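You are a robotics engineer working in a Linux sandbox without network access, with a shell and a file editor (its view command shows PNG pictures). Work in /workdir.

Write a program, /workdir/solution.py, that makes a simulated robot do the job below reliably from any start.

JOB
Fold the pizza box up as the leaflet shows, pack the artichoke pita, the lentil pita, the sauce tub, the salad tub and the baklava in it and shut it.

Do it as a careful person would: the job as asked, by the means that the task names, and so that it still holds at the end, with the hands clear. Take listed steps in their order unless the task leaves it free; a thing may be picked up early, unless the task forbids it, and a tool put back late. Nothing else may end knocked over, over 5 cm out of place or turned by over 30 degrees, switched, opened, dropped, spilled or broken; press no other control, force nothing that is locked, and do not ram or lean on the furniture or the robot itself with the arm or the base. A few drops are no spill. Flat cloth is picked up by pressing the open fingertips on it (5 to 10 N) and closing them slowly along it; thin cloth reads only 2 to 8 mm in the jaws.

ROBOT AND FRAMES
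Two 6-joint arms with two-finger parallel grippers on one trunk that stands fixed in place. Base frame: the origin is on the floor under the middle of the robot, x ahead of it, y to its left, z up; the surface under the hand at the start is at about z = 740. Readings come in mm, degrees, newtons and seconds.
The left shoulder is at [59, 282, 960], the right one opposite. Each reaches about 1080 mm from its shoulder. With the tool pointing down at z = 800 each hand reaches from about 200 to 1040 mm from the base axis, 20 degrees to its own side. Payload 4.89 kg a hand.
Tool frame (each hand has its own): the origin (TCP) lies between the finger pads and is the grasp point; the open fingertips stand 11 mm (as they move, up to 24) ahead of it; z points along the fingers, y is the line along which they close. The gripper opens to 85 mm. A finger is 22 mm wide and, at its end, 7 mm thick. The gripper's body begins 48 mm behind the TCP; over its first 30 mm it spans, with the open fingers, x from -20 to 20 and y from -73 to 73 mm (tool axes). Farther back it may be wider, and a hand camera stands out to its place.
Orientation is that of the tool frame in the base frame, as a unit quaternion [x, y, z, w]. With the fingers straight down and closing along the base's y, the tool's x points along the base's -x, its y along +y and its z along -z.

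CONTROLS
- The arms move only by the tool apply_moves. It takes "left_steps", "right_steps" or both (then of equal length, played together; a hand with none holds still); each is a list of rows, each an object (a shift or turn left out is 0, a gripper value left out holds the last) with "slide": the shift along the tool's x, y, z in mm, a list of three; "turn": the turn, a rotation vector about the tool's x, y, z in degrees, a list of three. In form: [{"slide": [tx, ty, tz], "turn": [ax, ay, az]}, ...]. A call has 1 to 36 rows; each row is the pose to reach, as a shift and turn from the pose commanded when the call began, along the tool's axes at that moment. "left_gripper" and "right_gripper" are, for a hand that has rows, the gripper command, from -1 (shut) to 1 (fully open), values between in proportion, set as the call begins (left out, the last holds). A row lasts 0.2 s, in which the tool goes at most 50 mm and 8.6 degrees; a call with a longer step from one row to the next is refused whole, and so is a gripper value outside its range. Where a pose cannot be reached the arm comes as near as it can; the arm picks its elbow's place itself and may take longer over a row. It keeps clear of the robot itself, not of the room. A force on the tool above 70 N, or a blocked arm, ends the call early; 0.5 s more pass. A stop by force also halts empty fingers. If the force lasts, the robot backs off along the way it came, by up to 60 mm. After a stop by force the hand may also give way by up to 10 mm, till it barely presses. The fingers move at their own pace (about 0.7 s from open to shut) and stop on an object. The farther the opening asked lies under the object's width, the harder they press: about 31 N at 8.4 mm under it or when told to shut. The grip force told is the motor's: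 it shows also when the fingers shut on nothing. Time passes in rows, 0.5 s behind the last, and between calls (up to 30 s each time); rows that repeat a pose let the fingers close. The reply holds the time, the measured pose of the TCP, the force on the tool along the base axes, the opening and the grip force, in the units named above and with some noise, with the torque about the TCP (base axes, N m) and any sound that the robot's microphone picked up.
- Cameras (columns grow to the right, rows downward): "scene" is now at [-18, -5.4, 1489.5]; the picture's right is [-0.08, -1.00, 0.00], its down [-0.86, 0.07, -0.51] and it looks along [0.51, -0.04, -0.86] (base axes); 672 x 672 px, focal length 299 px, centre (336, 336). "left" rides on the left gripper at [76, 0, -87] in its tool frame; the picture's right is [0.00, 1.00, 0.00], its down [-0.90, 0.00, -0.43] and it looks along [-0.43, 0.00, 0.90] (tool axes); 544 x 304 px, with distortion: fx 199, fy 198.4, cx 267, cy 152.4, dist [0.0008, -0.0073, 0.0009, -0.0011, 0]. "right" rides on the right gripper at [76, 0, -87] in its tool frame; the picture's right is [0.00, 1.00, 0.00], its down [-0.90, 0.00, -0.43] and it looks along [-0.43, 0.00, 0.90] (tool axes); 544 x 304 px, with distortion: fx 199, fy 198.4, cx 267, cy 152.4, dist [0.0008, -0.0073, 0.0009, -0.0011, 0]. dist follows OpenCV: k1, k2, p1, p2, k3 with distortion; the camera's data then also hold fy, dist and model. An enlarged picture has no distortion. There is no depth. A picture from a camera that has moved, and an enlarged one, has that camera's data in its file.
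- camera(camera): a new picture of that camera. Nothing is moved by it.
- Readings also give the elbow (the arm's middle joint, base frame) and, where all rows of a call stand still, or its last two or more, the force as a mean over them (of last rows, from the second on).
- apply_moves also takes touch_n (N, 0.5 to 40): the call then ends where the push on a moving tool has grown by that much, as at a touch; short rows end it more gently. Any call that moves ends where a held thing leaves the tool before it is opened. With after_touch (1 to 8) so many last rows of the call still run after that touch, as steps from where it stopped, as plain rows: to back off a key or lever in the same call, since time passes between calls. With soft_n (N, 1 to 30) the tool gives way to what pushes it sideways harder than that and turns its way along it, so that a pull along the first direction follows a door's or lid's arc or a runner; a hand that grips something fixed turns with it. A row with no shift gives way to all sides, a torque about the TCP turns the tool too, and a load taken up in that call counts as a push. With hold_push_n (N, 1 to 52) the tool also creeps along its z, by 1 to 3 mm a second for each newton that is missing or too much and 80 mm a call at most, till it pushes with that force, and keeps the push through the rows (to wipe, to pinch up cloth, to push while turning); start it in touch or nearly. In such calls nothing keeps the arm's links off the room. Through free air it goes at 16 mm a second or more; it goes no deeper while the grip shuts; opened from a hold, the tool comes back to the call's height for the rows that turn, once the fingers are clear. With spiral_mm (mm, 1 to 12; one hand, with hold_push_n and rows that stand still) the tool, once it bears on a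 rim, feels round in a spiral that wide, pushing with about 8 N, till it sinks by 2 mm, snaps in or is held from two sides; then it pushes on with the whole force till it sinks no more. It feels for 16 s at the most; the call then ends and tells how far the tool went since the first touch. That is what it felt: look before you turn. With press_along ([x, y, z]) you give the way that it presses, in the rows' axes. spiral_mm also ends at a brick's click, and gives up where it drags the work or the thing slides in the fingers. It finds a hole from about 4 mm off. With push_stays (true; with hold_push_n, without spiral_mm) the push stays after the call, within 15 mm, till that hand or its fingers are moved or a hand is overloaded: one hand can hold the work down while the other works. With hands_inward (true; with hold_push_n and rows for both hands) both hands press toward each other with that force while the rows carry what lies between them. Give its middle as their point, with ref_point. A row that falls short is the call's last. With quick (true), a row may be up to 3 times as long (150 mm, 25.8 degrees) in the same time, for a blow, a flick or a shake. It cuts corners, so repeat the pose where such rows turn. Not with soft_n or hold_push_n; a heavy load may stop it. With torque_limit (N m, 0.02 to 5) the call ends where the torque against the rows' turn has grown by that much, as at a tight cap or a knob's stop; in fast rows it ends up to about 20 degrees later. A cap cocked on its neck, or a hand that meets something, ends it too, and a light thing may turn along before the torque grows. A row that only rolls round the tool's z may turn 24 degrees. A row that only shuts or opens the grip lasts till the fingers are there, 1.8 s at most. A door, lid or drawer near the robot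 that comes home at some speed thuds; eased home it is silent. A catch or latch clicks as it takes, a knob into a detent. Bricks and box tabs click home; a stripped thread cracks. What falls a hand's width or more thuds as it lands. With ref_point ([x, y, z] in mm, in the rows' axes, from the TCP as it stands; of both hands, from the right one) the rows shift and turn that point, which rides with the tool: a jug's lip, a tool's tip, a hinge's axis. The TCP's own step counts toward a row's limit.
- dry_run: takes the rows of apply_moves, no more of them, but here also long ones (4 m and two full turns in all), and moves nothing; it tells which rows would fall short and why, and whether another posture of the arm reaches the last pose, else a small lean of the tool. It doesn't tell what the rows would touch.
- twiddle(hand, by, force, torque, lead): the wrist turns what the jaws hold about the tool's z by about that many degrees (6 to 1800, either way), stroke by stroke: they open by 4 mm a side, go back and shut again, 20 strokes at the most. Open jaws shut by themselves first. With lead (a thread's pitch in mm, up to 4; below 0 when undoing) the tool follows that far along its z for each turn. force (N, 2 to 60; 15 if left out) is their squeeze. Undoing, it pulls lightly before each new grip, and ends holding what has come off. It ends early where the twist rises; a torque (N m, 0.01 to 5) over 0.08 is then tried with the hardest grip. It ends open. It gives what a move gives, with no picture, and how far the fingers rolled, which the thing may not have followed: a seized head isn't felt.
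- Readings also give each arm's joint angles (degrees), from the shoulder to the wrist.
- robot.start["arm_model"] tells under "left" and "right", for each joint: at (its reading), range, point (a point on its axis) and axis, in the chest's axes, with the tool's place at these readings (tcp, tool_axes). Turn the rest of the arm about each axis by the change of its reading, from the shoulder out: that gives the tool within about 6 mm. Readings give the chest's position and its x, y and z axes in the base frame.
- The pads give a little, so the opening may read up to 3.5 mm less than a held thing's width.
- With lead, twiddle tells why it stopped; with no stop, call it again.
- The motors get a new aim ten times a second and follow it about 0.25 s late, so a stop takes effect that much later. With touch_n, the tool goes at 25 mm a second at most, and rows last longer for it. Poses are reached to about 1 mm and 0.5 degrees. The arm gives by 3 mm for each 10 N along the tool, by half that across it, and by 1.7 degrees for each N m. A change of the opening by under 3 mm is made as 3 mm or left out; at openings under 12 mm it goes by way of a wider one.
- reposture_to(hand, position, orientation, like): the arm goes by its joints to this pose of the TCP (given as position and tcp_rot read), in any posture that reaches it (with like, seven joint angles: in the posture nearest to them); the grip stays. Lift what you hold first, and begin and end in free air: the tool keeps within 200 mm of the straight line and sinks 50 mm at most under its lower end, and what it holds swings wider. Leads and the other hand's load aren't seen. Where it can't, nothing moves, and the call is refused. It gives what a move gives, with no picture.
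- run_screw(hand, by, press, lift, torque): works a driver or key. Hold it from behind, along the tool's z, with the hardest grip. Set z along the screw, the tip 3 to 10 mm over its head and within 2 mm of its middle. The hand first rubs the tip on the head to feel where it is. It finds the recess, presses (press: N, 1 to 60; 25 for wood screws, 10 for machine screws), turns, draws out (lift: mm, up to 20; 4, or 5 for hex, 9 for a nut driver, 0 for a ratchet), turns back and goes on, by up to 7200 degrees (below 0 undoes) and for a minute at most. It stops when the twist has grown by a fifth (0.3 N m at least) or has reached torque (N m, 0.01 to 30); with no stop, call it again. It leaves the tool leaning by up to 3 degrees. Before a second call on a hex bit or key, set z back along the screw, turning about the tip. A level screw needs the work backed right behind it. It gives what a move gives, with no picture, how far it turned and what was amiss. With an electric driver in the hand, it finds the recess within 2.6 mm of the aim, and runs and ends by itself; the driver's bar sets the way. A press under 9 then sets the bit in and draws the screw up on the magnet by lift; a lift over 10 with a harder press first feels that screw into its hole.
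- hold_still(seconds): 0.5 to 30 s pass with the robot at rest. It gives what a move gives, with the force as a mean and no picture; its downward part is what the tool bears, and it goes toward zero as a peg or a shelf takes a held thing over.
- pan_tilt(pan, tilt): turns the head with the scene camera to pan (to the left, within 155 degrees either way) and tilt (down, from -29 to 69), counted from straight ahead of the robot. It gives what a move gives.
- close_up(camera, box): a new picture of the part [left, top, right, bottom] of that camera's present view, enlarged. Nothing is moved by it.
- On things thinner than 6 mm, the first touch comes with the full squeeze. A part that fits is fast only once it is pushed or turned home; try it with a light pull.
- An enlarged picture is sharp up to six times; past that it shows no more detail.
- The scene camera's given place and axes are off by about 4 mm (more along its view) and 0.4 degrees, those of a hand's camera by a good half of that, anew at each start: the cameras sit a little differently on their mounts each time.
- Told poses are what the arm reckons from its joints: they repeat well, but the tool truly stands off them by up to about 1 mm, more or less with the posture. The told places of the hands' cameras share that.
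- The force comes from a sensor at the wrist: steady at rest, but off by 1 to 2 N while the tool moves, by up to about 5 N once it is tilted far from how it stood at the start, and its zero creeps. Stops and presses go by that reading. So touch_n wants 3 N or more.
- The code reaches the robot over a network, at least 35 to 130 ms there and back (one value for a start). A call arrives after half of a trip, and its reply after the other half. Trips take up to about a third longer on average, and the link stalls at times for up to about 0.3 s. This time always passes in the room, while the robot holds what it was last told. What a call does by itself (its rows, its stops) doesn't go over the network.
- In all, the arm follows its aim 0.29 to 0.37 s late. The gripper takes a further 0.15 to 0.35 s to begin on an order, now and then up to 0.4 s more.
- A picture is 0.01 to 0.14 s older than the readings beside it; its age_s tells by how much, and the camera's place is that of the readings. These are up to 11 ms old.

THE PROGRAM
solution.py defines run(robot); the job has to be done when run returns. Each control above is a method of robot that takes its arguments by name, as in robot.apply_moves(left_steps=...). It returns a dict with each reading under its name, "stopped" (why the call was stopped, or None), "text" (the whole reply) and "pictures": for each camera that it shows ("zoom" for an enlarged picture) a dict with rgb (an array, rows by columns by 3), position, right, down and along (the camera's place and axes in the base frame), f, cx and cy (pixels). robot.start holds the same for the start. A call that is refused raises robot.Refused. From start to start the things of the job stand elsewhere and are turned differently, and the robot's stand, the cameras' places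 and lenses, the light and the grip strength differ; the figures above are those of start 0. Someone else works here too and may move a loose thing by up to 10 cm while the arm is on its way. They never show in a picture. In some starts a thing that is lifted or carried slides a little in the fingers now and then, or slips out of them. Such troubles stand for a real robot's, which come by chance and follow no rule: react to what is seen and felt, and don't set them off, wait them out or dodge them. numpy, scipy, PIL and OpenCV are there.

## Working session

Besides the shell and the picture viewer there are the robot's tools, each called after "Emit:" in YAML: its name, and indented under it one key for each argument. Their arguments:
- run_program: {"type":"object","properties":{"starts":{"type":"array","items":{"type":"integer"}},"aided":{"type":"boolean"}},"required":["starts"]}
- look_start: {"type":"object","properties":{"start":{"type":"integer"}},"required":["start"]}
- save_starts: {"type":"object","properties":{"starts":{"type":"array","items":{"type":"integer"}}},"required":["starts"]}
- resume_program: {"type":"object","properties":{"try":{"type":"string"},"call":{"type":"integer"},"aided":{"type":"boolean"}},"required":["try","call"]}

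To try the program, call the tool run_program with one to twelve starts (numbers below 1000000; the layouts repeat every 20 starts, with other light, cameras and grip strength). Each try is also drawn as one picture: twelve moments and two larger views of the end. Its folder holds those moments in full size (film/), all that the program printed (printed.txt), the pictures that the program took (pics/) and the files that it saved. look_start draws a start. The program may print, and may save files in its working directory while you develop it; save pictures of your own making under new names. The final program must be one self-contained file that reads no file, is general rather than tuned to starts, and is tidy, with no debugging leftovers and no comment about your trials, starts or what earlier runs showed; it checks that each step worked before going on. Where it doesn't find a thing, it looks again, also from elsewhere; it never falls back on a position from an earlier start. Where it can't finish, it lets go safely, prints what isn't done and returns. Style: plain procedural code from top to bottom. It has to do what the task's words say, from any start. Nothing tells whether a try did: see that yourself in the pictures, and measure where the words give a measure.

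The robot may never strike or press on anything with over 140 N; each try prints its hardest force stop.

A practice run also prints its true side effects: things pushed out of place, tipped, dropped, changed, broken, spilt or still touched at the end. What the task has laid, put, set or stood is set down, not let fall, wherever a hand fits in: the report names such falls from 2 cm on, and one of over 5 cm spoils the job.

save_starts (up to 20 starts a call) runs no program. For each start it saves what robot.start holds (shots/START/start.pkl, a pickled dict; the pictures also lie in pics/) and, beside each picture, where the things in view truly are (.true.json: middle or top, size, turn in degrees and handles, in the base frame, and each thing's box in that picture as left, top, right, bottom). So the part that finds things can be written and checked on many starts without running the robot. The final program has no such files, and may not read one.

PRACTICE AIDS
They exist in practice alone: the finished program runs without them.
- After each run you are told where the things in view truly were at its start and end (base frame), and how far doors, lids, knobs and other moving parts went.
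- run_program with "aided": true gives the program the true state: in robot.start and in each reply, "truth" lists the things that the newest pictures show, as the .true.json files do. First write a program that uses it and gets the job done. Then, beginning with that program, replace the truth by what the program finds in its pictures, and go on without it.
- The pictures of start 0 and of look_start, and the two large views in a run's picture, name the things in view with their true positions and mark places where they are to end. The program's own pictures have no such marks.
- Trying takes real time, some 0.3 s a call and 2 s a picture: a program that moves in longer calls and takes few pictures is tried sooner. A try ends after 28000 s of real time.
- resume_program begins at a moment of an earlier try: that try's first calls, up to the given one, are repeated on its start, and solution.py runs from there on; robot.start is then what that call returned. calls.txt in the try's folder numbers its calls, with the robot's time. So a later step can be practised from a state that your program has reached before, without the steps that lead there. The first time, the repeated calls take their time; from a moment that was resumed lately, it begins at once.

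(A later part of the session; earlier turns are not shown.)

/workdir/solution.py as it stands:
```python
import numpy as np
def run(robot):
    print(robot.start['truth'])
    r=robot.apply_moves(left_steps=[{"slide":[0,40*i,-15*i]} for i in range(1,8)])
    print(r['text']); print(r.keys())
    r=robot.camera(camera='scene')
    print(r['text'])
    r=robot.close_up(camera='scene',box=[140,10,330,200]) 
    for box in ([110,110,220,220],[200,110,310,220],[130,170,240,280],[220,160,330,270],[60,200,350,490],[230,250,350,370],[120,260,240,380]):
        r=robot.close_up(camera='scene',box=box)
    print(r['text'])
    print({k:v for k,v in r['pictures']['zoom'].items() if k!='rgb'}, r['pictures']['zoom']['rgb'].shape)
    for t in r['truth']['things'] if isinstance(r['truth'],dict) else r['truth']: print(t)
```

```bash
cd /workdir; ls -R runs/002_start12; cat runs/002_start12/calls.txt; head -c 5000 runs/002_start12/printed.txt | tail -c 2200; python3 -c "
from PIL import Image
import glob
fs=sorted(glob.glob('runs/002_start12/pics/*zoom*.png'))
W=Image.new('RGB',(672*2,672*2))
for i,f in enumerate(fs[1:5]): W.paste(Image.open(f),((i%2)*672,(i//2)*672))
W.save('pics/m0.png')
W=Image.new('RGB',(672*2,672*2))
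for i,f in enumerate(fs[:1]+fs[5:]): W.paste(Image.open(f),((i%2)*672,(i//2)*672))
W.save('pics/m1.png')
"
```

```text
runs/002_start12:
calls.txt
film
film.png
pics
printed.txt
solution.py

runs/002_start12/film:
00_0s.png
01_0s.png
02_0s.png
03_2s.png
04_2s.png
05_2s.png
06_2s.png
07_2s.png
08_2s.png
09_3s.png
10_3s.png
11_3s.png

runs/002_start12/pics:
000_left.json
000_left.png
000_right.json
000_right.png
000_scene.json
000_scene.png
002_scene.json
002_scene.png
003_zoom.json
003_zoom.png
004_zoom.json
004_zoom.png
005_zoom.json
005_zoom.png
006_zoom.json
006_zoom.png
007_zoom.json
007_zoom.png
008_zoom.json
008_zoom.png
009_zoom.json
009_zoom.png
010_zoom.json
010_zoom.png
1 2.2 s apply_moves
2 2.3 s camera
3 2.4 s close_up
4 2.4 s close_up
5 2.5 s close_up
6 2.6 s close_up
7 2.7 s close_up
8 2.7 s close_up
9 2.8 s close_up
10 2.9 s close_up
3]
right_tcp_rot: [0.0, 1.0, 0.0, 0.001]
right_ft_force: [0.0, 0.2, -0.3]
right_wrist_torque: [-0.02, -0.01, 0.0]
right_grip_width: 85.1
right_gripper_force: 0.0
right_joint angles: [-18.6, 4.2, 0.0, 96.7, 100.9, 90.0, -18.6]
right_elbow: [91.1, -423.2, 1384.1]
left joints allow a turn about the tool's z of: [160.0, -180.0]
chest position: [0.1, 0.1, 960.0]
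chest axes: [[1.0, 0.0001, 0.0], [-0.0001, 1.0, -0.0001], [0.0, 0.0001, 1.0]]
head pan, tilt: [-10.1, 66.4]
dict_keys(['stopped', 'text', 'time_s', 'left_position', 'left_tcp_rot', 'left_ft_force', 'left_wrist_torque', 'left_grip_width', 'left_gripper_force', 'left_joint angles', 'left_elbow', 'right_position', 'right_tcp_rot', 'right_ft_force', 'right_wrist_torque', 'right_grip_width', 'right_gripper_force', 'right_joint angles', 'right_elbow', "left joints allow a turn about the tool's z of", 'chest position', 'chest axes', 'head pan, tilt', 'truth', 'pictures'])
taken
5.60 times; it has an f, cx and cy of its own
{'position': array([ -27.5,  -10.4, 1481.4]), 'right': array([-0.1752, -0.9845,  0.    ]), 'down': array([-0.9023,  0.1606, -0.4001]), 'along': array([ 0.3939, -0.0701, -0.9165]), 'f': 1802.8, 'cx': 1209.6, 'cy': 425.6, 'age_s': 0.03} (672, 672, 3)
{'name': 'pizza box', 'centre': [391.0, 146.0, 741.0], 'size': [203.0, 213.0, 3.0], 'yaw': -4.0, 'tilt': 0, 'foot_top_z': [740.0, 743.0]}
{'name': 'artichoke pita', 'centre': [347.0, -140.0, 753.0], 'size': [100.0, 54.0, 26.0], 'yaw': 177.0, 'tilt': 0, 'foot_top_z': [740.0, 766.0]}
{'name': 'pizza box inside', 'top': [391.0, 148.0, 743.0], 'size': [176.0, 176.0], 'yaw': -4.0}
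{'name': 'lentil pita', 'centre': [505.0, -127.0, 753.0], 'size': [100.0, 54.0, 26.0], 'yaw': 37.0, 'tilt': 0, 'foot_top_z': [740.0, 766.0]}
{'name': 'sauce tub', 'centre': [319.0, -222.0, 754.0], 'size': [53.0, 53.0, 28.0], 'yaw': 22.0, 'tilt': 0, 'foot_top_z': [740.0, 768.0]}
{'name': 'salad tub', 'centre': [473.0, -237.0, 754.0], 'size': [53.0, 53.0, 28.0], 'yaw': -52.0, 'tilt': 0, 'foot_top_z': [740.0, 768.0]}
{'name': 'baklava', 'centre': [436.0, -334.0, 752.0], 'size': [68.0, 46.0, 24.0], 'yaw': 81.0, 'tilt': 0, 'foot_top_z': [740.0, 764.0]}
{'name': 'slotted comb', 'centre':
```

View /workdir/pics/m0.png

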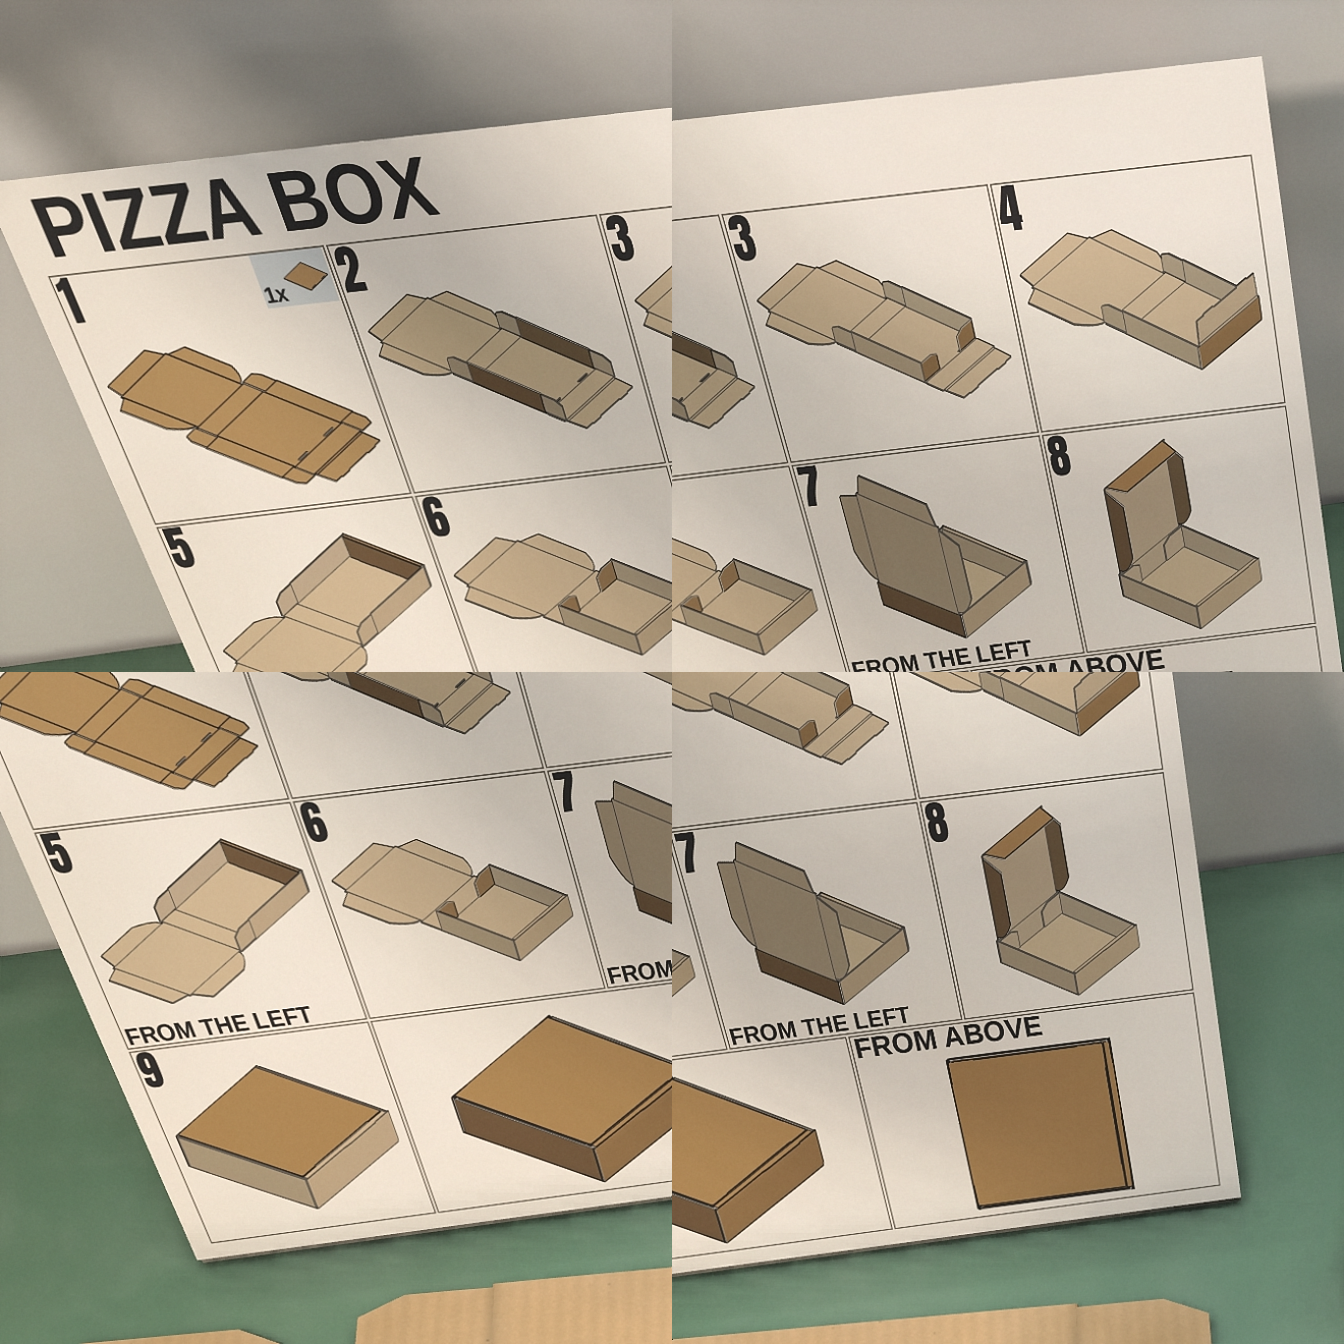

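View /workdir/pics/m1.png

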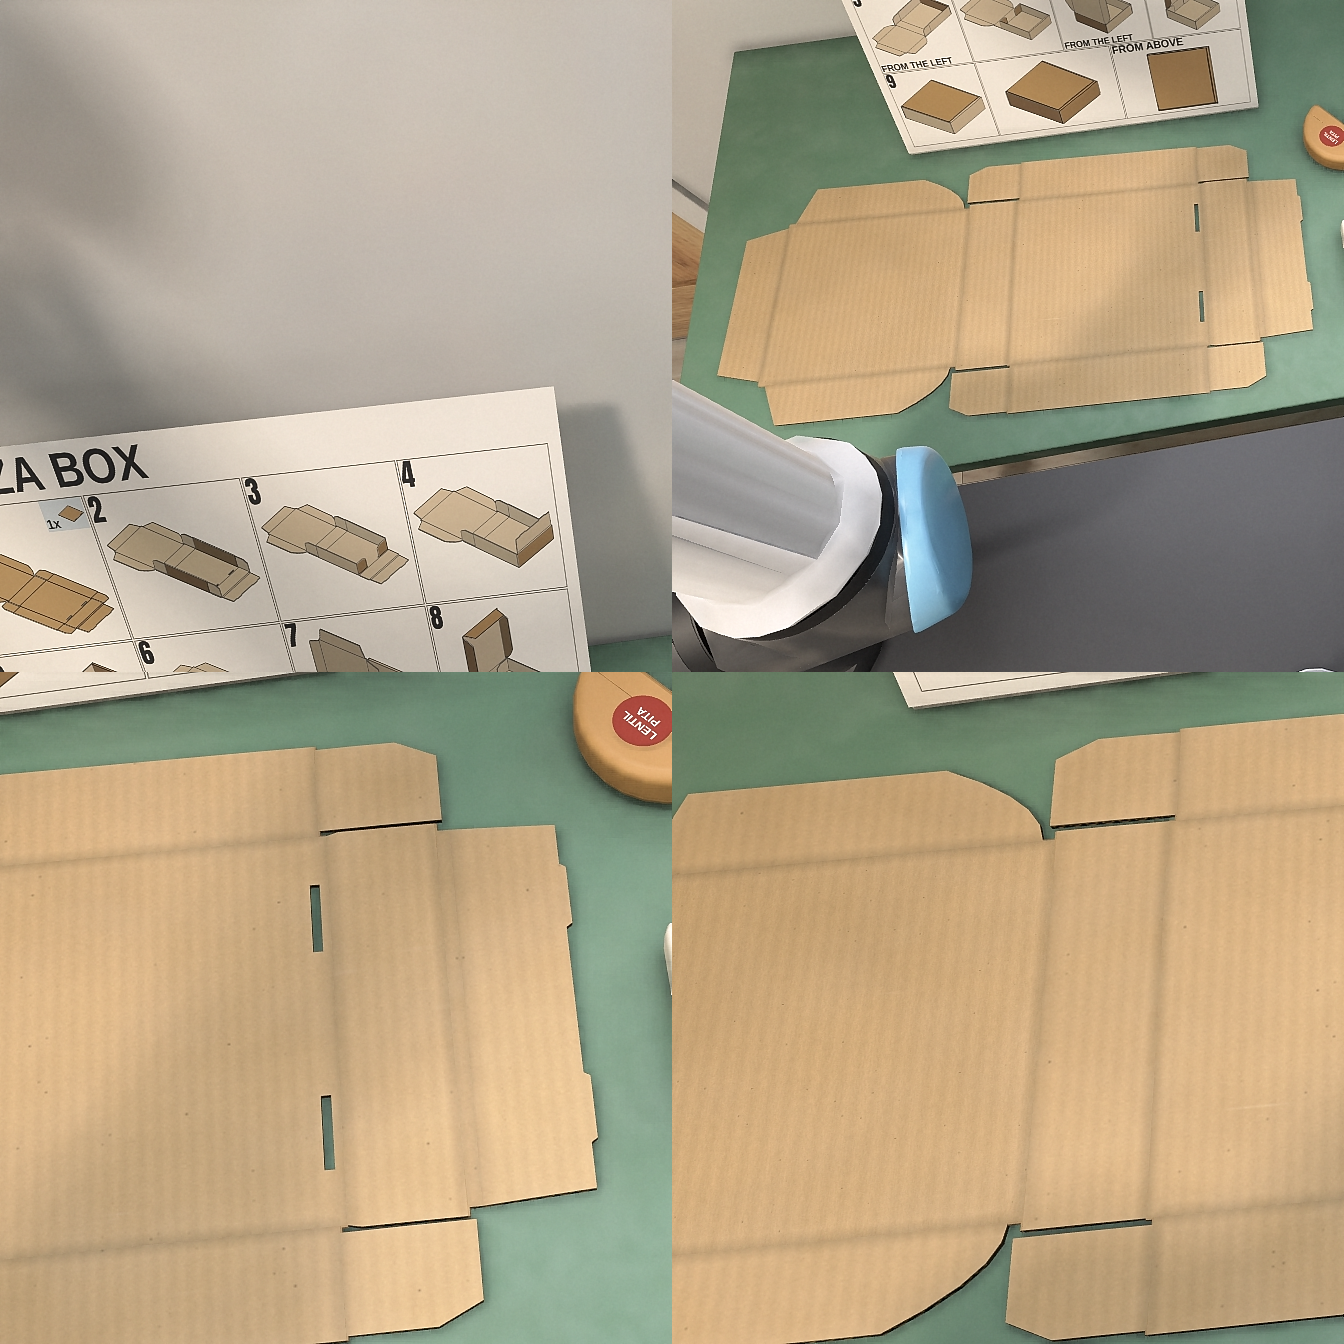

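```bash
cd /workdir; cat > dev.py <<'E'
import json, numpy as np, cv2, glob
from PIL import Image
def load(p):
    p=p.replace('.png','').replace('.json','')
    d=json.load(open(p+'.json')); d={k:(np.array(v) if isinstance(v,list) else v) for k,v in d.items()}
    d['rgb']=np.array(Image.open(p+'.png').convert('RGB')); return d
def proj(c,P):
    P=np.asarray(P,float)-c['position']
    z=P@c['along']; x=P@c['right']/z; y=P@c['down']/z
    if c.get('dist') is not None:
        k1,k2,p1,p2,k3=c['dist']; r=x*x+y*y; g=1+k1*r+k2*r*r+k3*r**3
        x,y=x*g+2*p1*x*y+p2*(r+2*x*x), y*g+p1*(r+2*y*y)+2*p2*x*y
    return np.stack([c['cx']+c['f']*x,c['cy']+c.get('fy',c['f'])*y],-1)
def rect(c,o,yaw,z,xr,yr,s):
    a=np.radians(yaw); ex=np.array([np.cos(a),np.sin(a),0]); ey=np.array([-np.sin(a),np.cos(a),0])
    X,Y=np.meshgrid(np.arange(xr[1],xr[0],-1/s),np.arange(yr[1],yr[0],-1/s),indexing='ij')
    P=np.array([o[0],o[1],z])+X[...,None]*ex+Y[...,None]*ey
    uv=(proj(c,P)-0.5).astype(np.float32)
    return cv2.remap(c['rgb'],uv[...,0],uv[...,1],cv2.INTER_CUBIC)
def montage(fs,out,cols=3,w=None):
    ims=[Image.open(f).convert('RGB') if isinstance(f,str) else Image.fromarray(f) for f in fs]
    if w: ims=[i.resize((w,int(i.height*w/i.width)),Image.LANCZOS) for i in ims]
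    W=max(i.width for i in ims); H=max(i.height for i in ims)
    M=Image.new('RGB',(W*cols,H*((len(ims)+cols-1)//cols)))
    for k,i in enumerate(ims): M.paste(i,((k%cols)*W,(k//cols)*H))
    M.save(out)
E
python3 - <<'E'
from dev import *
c=load('runs/002_start12/pics/008_zoom')
s=2.5
im=rect(c,[391,146],-4,743,(-180,180),(-240,440),s).copy()
for x in range(-150,151,50):
    r=int((180-x)*s); cv2.line(im,(0,r),(im.shape[1],r),(0,0,255),1); cv2.putText(im,str(x),(2,r-2),0,0.5,(255,255,255),1)
for y in range(-200,401,50):
    r=int((440-y)*s); cv2.line(im,(r,0),(r,im.shape[0]),(0,0,255),1); cv2.putText(im,str(y),(r+2,12),0,0.5,(255,255,255),1)
Image.fromarray(im).save('pics/m0.png')
import pickle
seen=set()
for i in range(20):
    for c in ['scene','left','right']:
        T=json.load(open(f'shots/{i}/pics/000_{c}.true.json'))['things']
        b=[t for t in T if t['name']=='pizza box']
        if not b: continue
        b=b[0]; a=np.radians(b['yaw']); R=np.array([[np.cos(a),np.sin(a),0],[-np.sin(a),np.cos(a),0],[0,0,1]])
        for t in T:
            if t['name'].startswith('pizza box ') and 'pivot' in t and (t['name'],) not in seen:
                f=lambda p:np.round(R@(np.array(p)-b['centre']))
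                print(i,t['name'],'c',f(t['centre']),'piv',f(t['pivot']),'ax',np.round(R@t['axis'],1),t['shut_open'],[f(h) for h in t.get('handles',[])])
                seen.add((t['name'],))
E
```

```text
0 pizza box right back ear c [128. 133.   0.] piv [129. 103.   0.] ax [1. 0. 0.] [90.0, 0.0] [array([124., 155.,   0.])]
0 pizza box right side c [128.   0.   0.] piv [102.  -0.   0.] ax [ 0. -1.  0.] [90.0, 0.0] []
0 pizza box right lid wing c [117. 264.   0.] piv [ 97. 261.   0.] ax [ 0. -1.  0.] [90.0, 0.0] [array([133., 277.,   0.])]
1 pizza box back wall c [ -1. 134.   0.] piv [ -1. 107.   0.] ax [1. 0. 0.] [90.0, 0.0] []
2 pizza box right front ear c [ 127. -134.    0.] piv [ 128. -105.    0.] ax [-1.  0.  0.] [90.0, 0.0] [array([ 122., -157.,    0.])]
2 pizza box front wall c [  -2. -134.    0.] piv [  -1. -107.    0.] ax [-1.  0.  0.] [90.0, 0.0] []
2 pizza box wall top c [  -2. -163.    0.] piv [  -1. -160.    0.] ax [-1.  0.  0.] [90.0, 0.0] []
3 pizza box left side c [-128.    1.    0.] piv [-102.    0.    0.] ax [0. 1. 0.] [90.0, 0.0] []
3 pizza box left back ear c [-126.  133.    0.] piv [-128.  104.    0.] ax [ 1. -0.  0.] [90.0, 0.0] [array([-116.,  156.,    0.])]
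4 pizza box inner wall c [  -0. -192.    0.] piv [  -0. -166.    0.] ax [-1.  0.  0.] [90.0, 0.0] [array([  -1., -210.,    0.])]
5 pizza box lid c [ -1. 262.   0.] piv [ -1. 160.   0.] ax [1. 0. 0.] [90.0, 0.0] []
```

View /workdir/pics/m0.png

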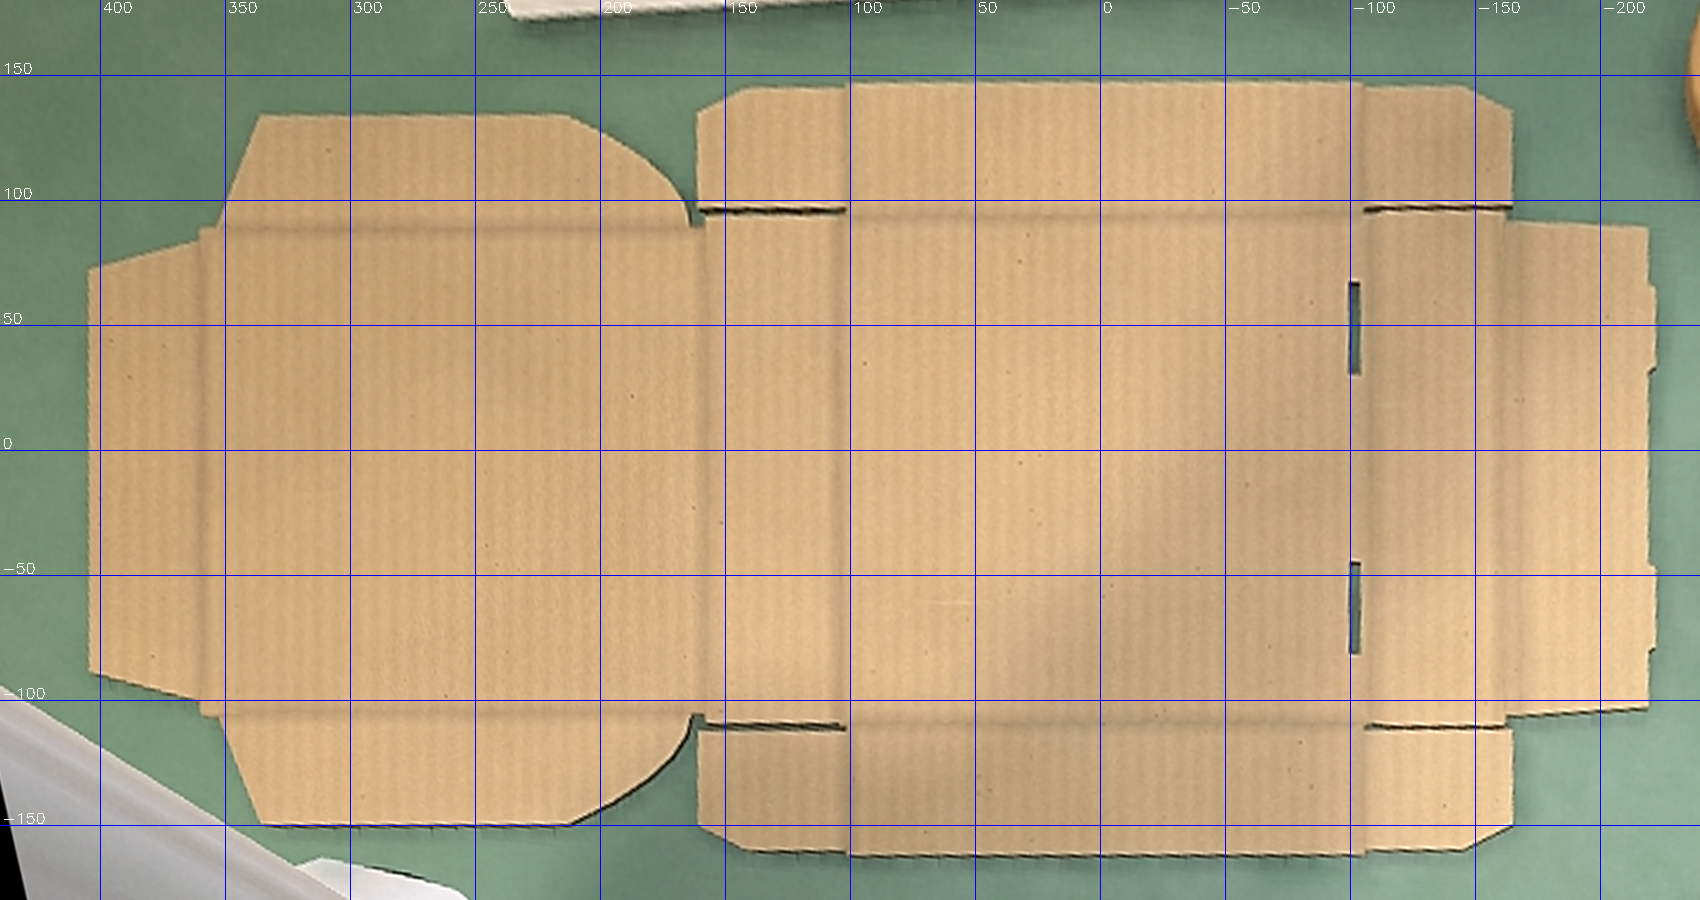

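```bash
cd /workdir; mkdir -p src
cat > src/base.py <<'E'
import numpy as np
import cv2
from scipy.spatial.transform import Rotation as Rot

HANDS = ('left', 'right')
S = {}


def unit(v):
    v = np.asarray(v, float)
    return v / np.linalg.norm(v)


def rot(axis, deg):
    return Rot.from_rotvec(unit(axis) * np.radians(deg)).as_matrix()


def note(reply):
    S['last'] = reply
    return reply


def measured(hand):
    r = S['last']
    return np.array(r[hand + '_position'], float), Rot.from_quat(r[hand + '_tcp_rot']).as_matrix()


def force(hand):
    return np.array(S['last'][hand + '_ft_force'], float)


def between(a, b, t):
    turn = Rot.from_matrix(a[1].T @ b[1]).as_rotvec()
    return a[0] + (b[0] - a[0]) * t, a[1] @ Rot.from_rotvec(turn * t).as_matrix()


def gap(a, b):
    return np.linalg.norm(b[0] - a[0]), np.degrees(Rot.from_matrix(a[1].T @ b[1]).magnitude())


def play(paths, grips=None, step=45.0, **options):
    """Moves the hands together through their lists of TCP poses."""
    grips = grips or {}
    count = max(len(p) for p in paths.values())
    paths = {h: [S['aim'][h]] + list(p) + [p[-1]] * (count - len(p)) for h, p in paths.items()}
    rows = {h: [] for h in paths}
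    for k in range(count):
        gaps = [gap(p[k], p[k + 1]) for p in paths.values()]
        n = max(1, int(np.ceil(max(max(d / step, a / 8.0) for d, a in gaps) - 1e-6)))
        for h, p in paths.items():
            rows[h] += [between(p[k], p[k + 1], (i + 1) / n) for i in range(n)]
    total = len(next(iter(rows.values())))
    for first in range(0, total, 36):
        args = dict(options)
        for h in rows:
            p0, r0 = S['aim'][h]
            args[h + '_steps'] = [{'slide': (r0.T @ (p - p0)).tolist(),
                                   'turn': Rot.from_matrix(r0.T @ r).as_rotvec(degrees=True).tolist()}
                                  for p, r in rows[h][first:first + 36]]
            if h in grips:
                args[h + '_gripper'] = float(np.clip(grips[h] / 42.5 - 1, -1, 1))
        reply = note(S['robot'].apply_moves(**args))
        for h in rows:
            S['aim'][h] = rows[h][first:first + 36][-1]
            if reply['stopped'] or 'hold_push_n' in options:
                S['aim'][h] = measured(h)
        if reply['stopped']:
            break
    return reply


def begin(robot):
    S['robot'] = robot
    note(robot.start)
    S['aim'] = {h: measured(h) for h in HANDS}
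E
cat > src/dbg.py <<'E'


np.set_printoptions(precision=1, suppress=True, linewidth=200)
DOWN = np.diag([-1.0, 1, -1])


def truth(r=None):
    t = (r or S['last']).get('truth')
    return {x['name']: x for x in (t['things'] if isinstance(t, dict) else t)} if t else {}


def angles(r=None):
    t = truth(r)
    s = ' '.join('%s=%.0f' % (''.join(w[0] for w in k.split()[2:]), v['now']) for k, v in t.items() if 'now' in v)
    b = t.get('pizza box')
    return s + (' box %s %s t%s' % (b['centre'], b['yaw'], b['tilt']) if b else '')


def show(tag, *hands):
    r = S['last']
    print(tag, 't=%.1f' % r['time_s'], *['%s p%s F%s w%.1f' % (h[0], measured(h)[0], force(h), r[h + '_grip_width']) for h in hands],
          r['stopped'] or '', r.get('sound', ''), angles())


def snap(p, size=112, cam='scene'):
    c = S['robot'].start['pictures']['scene'] if 'scenecam' not in S else S['scenecam']
    d = np.asarray(p) - c['position']
    u = c['cx'] + c['f'] * (d @ c['right']) / (d @ c['along'])
    v = c['cy'] + c['f'] * (d @ c['down']) / (d @ c['along'])
    return S['robot'].close_up(camera=cam, box=[int(u - size / 2), int(v - size / 2), int(u + size / 2), int(v + size / 2)])
E
cat > mk.sh <<'E'
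#!/bin/bash
cd /workdir; cat "$@" > solution.py; python3 -m py_compile solution.py
E
chmod +x mk.sh
cat > src/e1.py <<'E'


def run(robot):
    import os; print(os.getcwd())
    begin(robot)
    b = truth()['pizza box']; c = np.array(b['centre']); c[2] = 740
    B = rot([0, 0, 1], b['yaw'])
    W = lambda x, y, z: c + B @ [x, y, z]
    RL = B @ rot([0, 0, 1], -90) @ DOWN
    RR = B @ rot([0, 0, 1], 90) @ DOWN
    play({'left': [(W(170, 80, 200), RL), (W(170, 80, 50), RL)], 'right': [(W(0, -70, 250), RR), (W(0, -70, 50), RR)]}, {'left': 0})
    show('above', 'left', 'right'); print(S['last']['text'])
    play({'right': [(W(0, -70, 0), RR)]}, touch_n=4, step=3)
    show('touch', 'right'); print(S['last']['text'][:300])
    p, r = measured('right')
    play({'right': [(p, r)] * 2}); show('still', 'right')
    play({'right': [(p - [0, 0, 3], r)] * 2}); show('press', 'right')
    play({'left': [(W(170, 80, 0), RL)]}, touch_n=3, step=2)
    show('touch', 'left')
    p, r = measured('left')
    for dz in (0, 0.5, 1, 1.5, 2):
        play({'left': [(p + [0, 0, dz], r)] * 3}); show('up', 'left')
    snap(W(100, 30, 0))
    robot.camera(camera='left')
    robot.camera(camera='right')
E
./mk.sh src/base.py src/dbg.py src/e1.py
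```

```text
(no output)
```

Emit:
run_program:
  starts: [1]
  aided: true

```text
start 1: the program ran to its end; ended at 22 s after 13 calls; force stops 0; side effects: lunch box is still touched; picture: runs/003_start1/film.png
truly, at the start (base frame, mm): pizza box middle [417.0, 197.0, 741.0], turned 0.0 degrees; artichoke pita middle [369.0, -51.0, 753.0], turned 12.0 degrees; pizza box inside top [417.0, 199.0, 743.0], turned 0.0 degrees; lentil pita middle [520.0, -71.0, 753.0], turned 17.0 degrees; sauce tub middle [285.0, -171.0, 754.0], turned 54.0 degrees; salad tub middle [524.0, -193.0, 754.0], turned 119.0 degrees; baklava middle [439.0, -168.0, 752.0], turned 91.0 degrees; pizza box right back ear middle [544.0, 331.0, 741.0], turned to 0.0 degrees (shut 90.0, open 0.0); box leaflet middle [739.0, 124.0, 873.0], turned -92.0 degrees; pizza box right side middle [545.0, 198.0, 741.0], turned to 0.0 degrees (shut 90.0, open 0.0); pizza box right lid wing middle [533.0, 463.0, 741.0], turned to 0.0 degrees (shut 90.0, open 0.0); pizza box back wall middle [416.0, 331.0, 741.0], turned to -0.0 degrees (shut 90.0, open 0.0); slotted comb middle [564.0, -465.0, 764.0], turned -90.0 degrees; slotted comb middle [516.0, -465.0, 764.0], turned -90.0 degrees; medium divider middle [380.0, -365.0, 782.0], turned 0.0 degrees; tall divider middle [380.0, -405.0, 790.0], turned 0.0 degrees
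truly, at the end (base frame, mm): pizza box middle [417.0, 197.0, 741.0], turned 0.0 degrees; artichoke pita middle [369.0, -51.0, 753.0], turned 12.0 degrees; pizza box inside top [417.0, 199.0, 743.0], turned 0.0 degrees; lentil pita middle [520.0, -71.0, 753.0], turned 17.0 degrees; sauce tub middle [285.0, -171.0, 754.0], turned 54.0 degrees; salad tub middle [524.0, -193.0, 754.0], turned 119.0 degrees; baklava middle [439.0, -168.0, 752.0], turned 91.0 degrees; pizza box front wall middle [418.0, 64.0, 742.0], turned to 0.0 degrees (shut 90.0, open 0.0); pizza box right back ear middle [544.0, 331.0, 742.0], turned to 0.0 degrees (shut 90.0, open 0.0); pizza box right side middle [545.0, 198.0, 742.0], turned to 0.0 degrees (shut 90.0, open 0.0); pizza box wall top middle [418.0, 34.0, 742.0], turned to -0.0 degrees (shut 90.0, open 0.0); pizza box inner wall middle [418.0, 5.0, 742.0], turned to -0.0 degrees (shut 90.0, open 0.0); pizza box left front ear middle [290.0, 64.0, 742.0], turned to 0.0 degrees (shut 90.0, open 0.0); pizza box right front ear middle [546.0, 66.0, 742.0], turned to 0.0 degrees (shut 90.0, open 0.0); pizza box left side middle [288.0, 196.0, 742.0], turned to 0.0 degrees (shut 90.0, open 0.0); pizza box back wall middle [416.0, 331.0, 742.0], turned to 0.0 degrees (shut 90.0, open 0.0)
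truly, parts that move: pizza box right back ear turns from 90 (shut) to 0 (open) degrees: 0 at the start, 0 to 0 on the way, 0 at the end; pizza box right side turns from 90 (shut) to 0 (open) degrees: 0 at the start, 0 to 0 on the way, 0 at the end; pizza box right lid wing turns from 90 (shut) to 0 (open) degrees: 0 at the start, 0 to 0 on the way, 0 at the end; pizza box back wall turns from 90 (shut) to 0 (open) degrees: -0 at the start, -0 to -0 on the way, 0 at the end; pizza box front wall turns from 90 (shut) to 0 (open) degrees: -0 at the start, -0 to -0 on the way, 0 at the end; pizza box wall top turns from 90 (shut) to 0 (open) degrees: -0 at the start, -0 to -0 on the way, -0 at the end; pizza box inner wall turns from 90 (shut) to 0 (open) degrees: 0 at the start, 0 to 0 on the way, -0 at the end; pizza box left front ear turns from 90 (shut) to 0 (open) degrees: -0 at the start, -0 to -0 on the way, 0 at the end
 [248.1, 410.0, 1340.9]
right_position: [416.7, 126.7, 789.7]
right_tcp_rot: [0.708, -0.706, 0.002, 0.0]
right_ft_force: [0.1, 0.1, 0.3]
right_wrist_torque: [-0.01, 0.01, 0.03]
right_grip_width: 85.3
right_gripper_force: 0.0
right_joint angles: [45.1, 36.7, 0.0, 96.5, 133.1, 90.2, -44.9]
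right_elbow: [234.0, -235.0, 1300.9]
left joints allow a turn about the tool's z of: [80.0, -260.0]
right joints allow a turn about the tool's z of: [220.0, -130.0]
chest position: [0.4, 0.1, 960.0]
chest axes: [[1.0, 0.0, -0.0001], [0.0, 1.0, -0.0001], [0.0001, 0.0001, 1.0]]
head pan, tilt: [0.3, 61.7]
touch t=7.8 r p[417.2 127.1 753.7] F[ 0.1 -0.4  1.3] w85.3 stopped in row 15 (right hand): the force on the tool changed by as much as was asked; the commanded pose now lies on the row's line, as far along as the tool got  fw=0 rbe=0 wt=-0 rs=0 iw=-0 lfe=0 rfe=0 ls=0 bw=0 box [417.0, 197.0, 741.0] 0.0 t0
time_s: 7.8
left_position: [587.0, 277.0, 789.9]
left_tcp_rot: [0.707, 0.707, 0.0, 0.0]
left_ft_force: [0.3, -0.5, 0.8]
left_wrist_torque: [0.06, 0.05, 0.02]
left_grip_width: 0.0
left_gripper_force: 17.1
left_joint angles: [1.0, 26.3, 0.0, 115.7, 142.0, 90.0, -89.0]
left_elbow: [248.1, 410.0, 1340.9
still t=9.0 r p[417.1 127.1 753.8] F[ 0.3 -0.4  1.2] w85.3   fw=0 rbe=0 wt=-0 rs=0 iw=-0 lfe=0 rfe=0 ls=0 bw=0 box [417.0, 197.0, 741.0] 0.0 t0
press t=10.2 r p[417.2 127.1 753.5] F[-0.9 -1.8  7.5] w85.7   fw=0 rbe=0 wt=-0 rs=0 iw=-0 lfe=0 rfe=0 ls=0 bw=0 box [417.0, 197.0, 741.0] 0.0 t0
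touch t=14.0 l p[586.6 276.6 764.2] F[ 0.1 -0.3  1.4] w0.0 stopped in row 15 (left hand): the force on the tool changed by as much as was asked; the commanded pose now lies on the row's line, as far along as the tool got  fw=0 rbe=0 rs=0 wt=-0 iw=-0 lfe=0 rfe=0 ls=0 bw=0 box [417.0, 197.0, 741.0] 0.0 t0
up t=15.4 l p[586.6 276.5 764.2] F[-0.1 -0.3  0.6] w0.0   fw=0 rbe=0 rs=0 wt=-0 iw=-0 lfe=0 rfe=0 ls=0 bw=0 box [417.0, 197.0, 741.0] 0.0 t0
up t=16.9 l p[586.6 276.5 764.2] F[-0.1 -0.3  0.8] w0.0   fw=0 rbe=0 rs=0 wt=-0 iw=-0 lfe=0 rfe=0 ls=0 bw=0 box [417.0, 197.0, 741.0] 0.0 t0
up t=18.3 l p[586.8 276.4 765. ] F[-0.4 -0.6  0.5] w0.0   fw=0 rbe=0 rs=0 wt=-0 iw=-0 lfe=0 rfe=0 ls=0 bw=0 box [417.0, 197.0, 741.0] 0.0 t0
up t=19.7 l p[586.7 276.4 765. ] F[-0.5 -0.2  0. ] w0.0   fw=0 rbe=0 rs=0 wt=-0 iw=-0 lfe=0 rfe=0 ls=0 bw=0 box [417.0, 197.0, 741.0] 0.0 t0
up t=21.1 l p[586.7 276.4 766.1] F[-0.6 -0.7  0. ] w0.0   fw=0 rbe=0 rs=0 wt=-0 iw=-0 lfe=0 rfe=0 ls=0 bw=0 box [417.0, 197.0, 741.0] 0.0 t0
```

```bash
cd /workdir; d=$(ls -d runs/* | tail -1); head -c 2500 $d/printed.txt; ls $d/pics
```

```text
/workdir/runs/003_start1
above t=4.2 l p[587.2 277.  790.1] F[ 0.2 -0.4  0.4] w0.0 r p[416.7 126.7 789.7] F[0.1 0.1 0.3] w85.3   fw=-0 rbe=0 rs=0 wt=-0 iw=0 lfe=-0 rfe=-0 ls=0 bw=-0 box [417.0, 197.0, 741.0] 0.0 t0
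time_s: 4.2
left_position: [587.2, 277.0, 790.1]
left_tcp_rot: [0.707, 0.707, -0.001, -0.001]
left_ft_force: [0.2, -0.4, 0.4]
left_wrist_torque: [0.05, 0.04, 0.01]
left_grip_width: 0.0
left_gripper_force: 17.3
left_joint angles: [1.0, 26.3, 0.0, 115.7, 141.9, 90.0, -89.0]
left_elbow: [248.1, 410.0, 1340.9]
right_position: [416.7, 126.7, 789.7]
right_tcp_rot: [0.708, -0.706, 0.002, 0.0]
right_ft_force: [0.1, 0.1, 0.3]
right_wrist_torque: [-0.01, 0.01, 0.03]
right_grip_width: 85.3
right_gripper_force: 0.0
right_joint angles: [45.1, 36.7, 0.0, 96.5, 133.1, 90.2, -44.9]
right_elbow: [234.0, -235.0, 1300.9]
left joints allow a turn about the tool's z of: [80.0, -260.0]
right joints allow a turn about the tool's z of: [220.0, -130.0]
chest position: [0.4, 0.1, 960.0]
chest axes: [[1.0, 0.0, -0.0001], [0.0, 1.0, -0.0001], [0.0001, 0.0001, 1.0]]
head pan, tilt: [0.3, 61.7]
touch t=7.8 r p[417.2 127.1 753.7] F[ 0.1 -0.4  1.3] w85.3 stopped in row 15 (right hand): the force on the tool changed by as much as was asked; the commanded pose now lies on the row's line, as far along as the tool got  fw=0 rbe=0 wt=-0 rs=0 iw=-0 lfe=0 rfe=0 ls=0 bw=0 box [417.0, 197.0, 741.0] 0.0 t0
time_s: 7.8
left_position: [587.0, 277.0, 789.9]
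left_tcp_rot: [0.707, 0.707, 0.0, 0.0]
left_ft_force: [0.3, -0.5, 0.8]
left_wrist_torque: [0.06, 0.05, 0.02]
left_grip_width: 0.0
left_gripper_force: 17.1
left_joint angles: [1.0, 26.3, 0.0, 115.7, 142.0, 90.0, -89.0]
left_elbow: [248.1, 410.0, 1340.9
still t=9.0 r p[417.1 127.1 753.8] F[ 0.3 -0.4  1.2] w85.3   fw=0 rbe=0 wt=-0 rs=0 iw=-0 lfe=0 rfe=0 ls=0 bw=0 box [417.0, 197.0, 741.0] 0.0 t0
press t=10.2 r p[417.2 127.1 753.5] F[-0.9 -1.8  7.5] w85.7   fw=0 rbe=0 wt=-0 rs=0 iw=-0 lfe=0 rfe=0 ls=0 bw=0 box [417.0, 197.0, 741.0] 0.0 t0
touch t=14.0 l p[586.6 276.6 764.2] F[ 0.1 -0.3  1.4] w0.0 stopped in row 15 (left hand): the force on the tool changed by as much as was asked; the commanded pose now lies on the row's line, as far along as the tool got  fw=0 rbe=0 rs=0 wt=-0 iw=-0 lfe=0 rfe=0 ls=0 bw=0 box [417.0, 197.0, 741.0] 0.0 t0
up t=15.4 l p[586.6 276.5 764.2] F[-0.1 -0.3  0.6] w0.0   fw=0 rbe=0 rs=0 wt=-0 iw=-0 lfe=0 rfe=0 ls=0 bw=0 box [417.0, 197.0, 741.0] 0.0 t0
up t=16.9 l p[586.6 276.5 764.2] F[-0.1 -0.3  0.8] w0.0   fw=0 rb000_left.json
000_left.png
000_right.json
000_right.png
000_scene.json
000_scene.png
014_zoom.json
014_zoom.png
015_left.json
015_left.png
016_right.json
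016_right.png
```

```bash
cd /workdir; python3 -c "
from dev import *
d='runs/003_start1/'
montage([d+'pics/014_zoom.png',d+'film/11_22s.png' if 0 else sorted(glob.glob(d+'film/*'))[-1],d+'pics/015_left.png',d+'pics/016_right.png'],'pics/m0.png',2)
print(Image.open(d+'film.png').size, Image.open(sorted(glob.glob(d+'film/*'))[-1]).size)"
```

```text
(1280, 1000) (640, 400)
```

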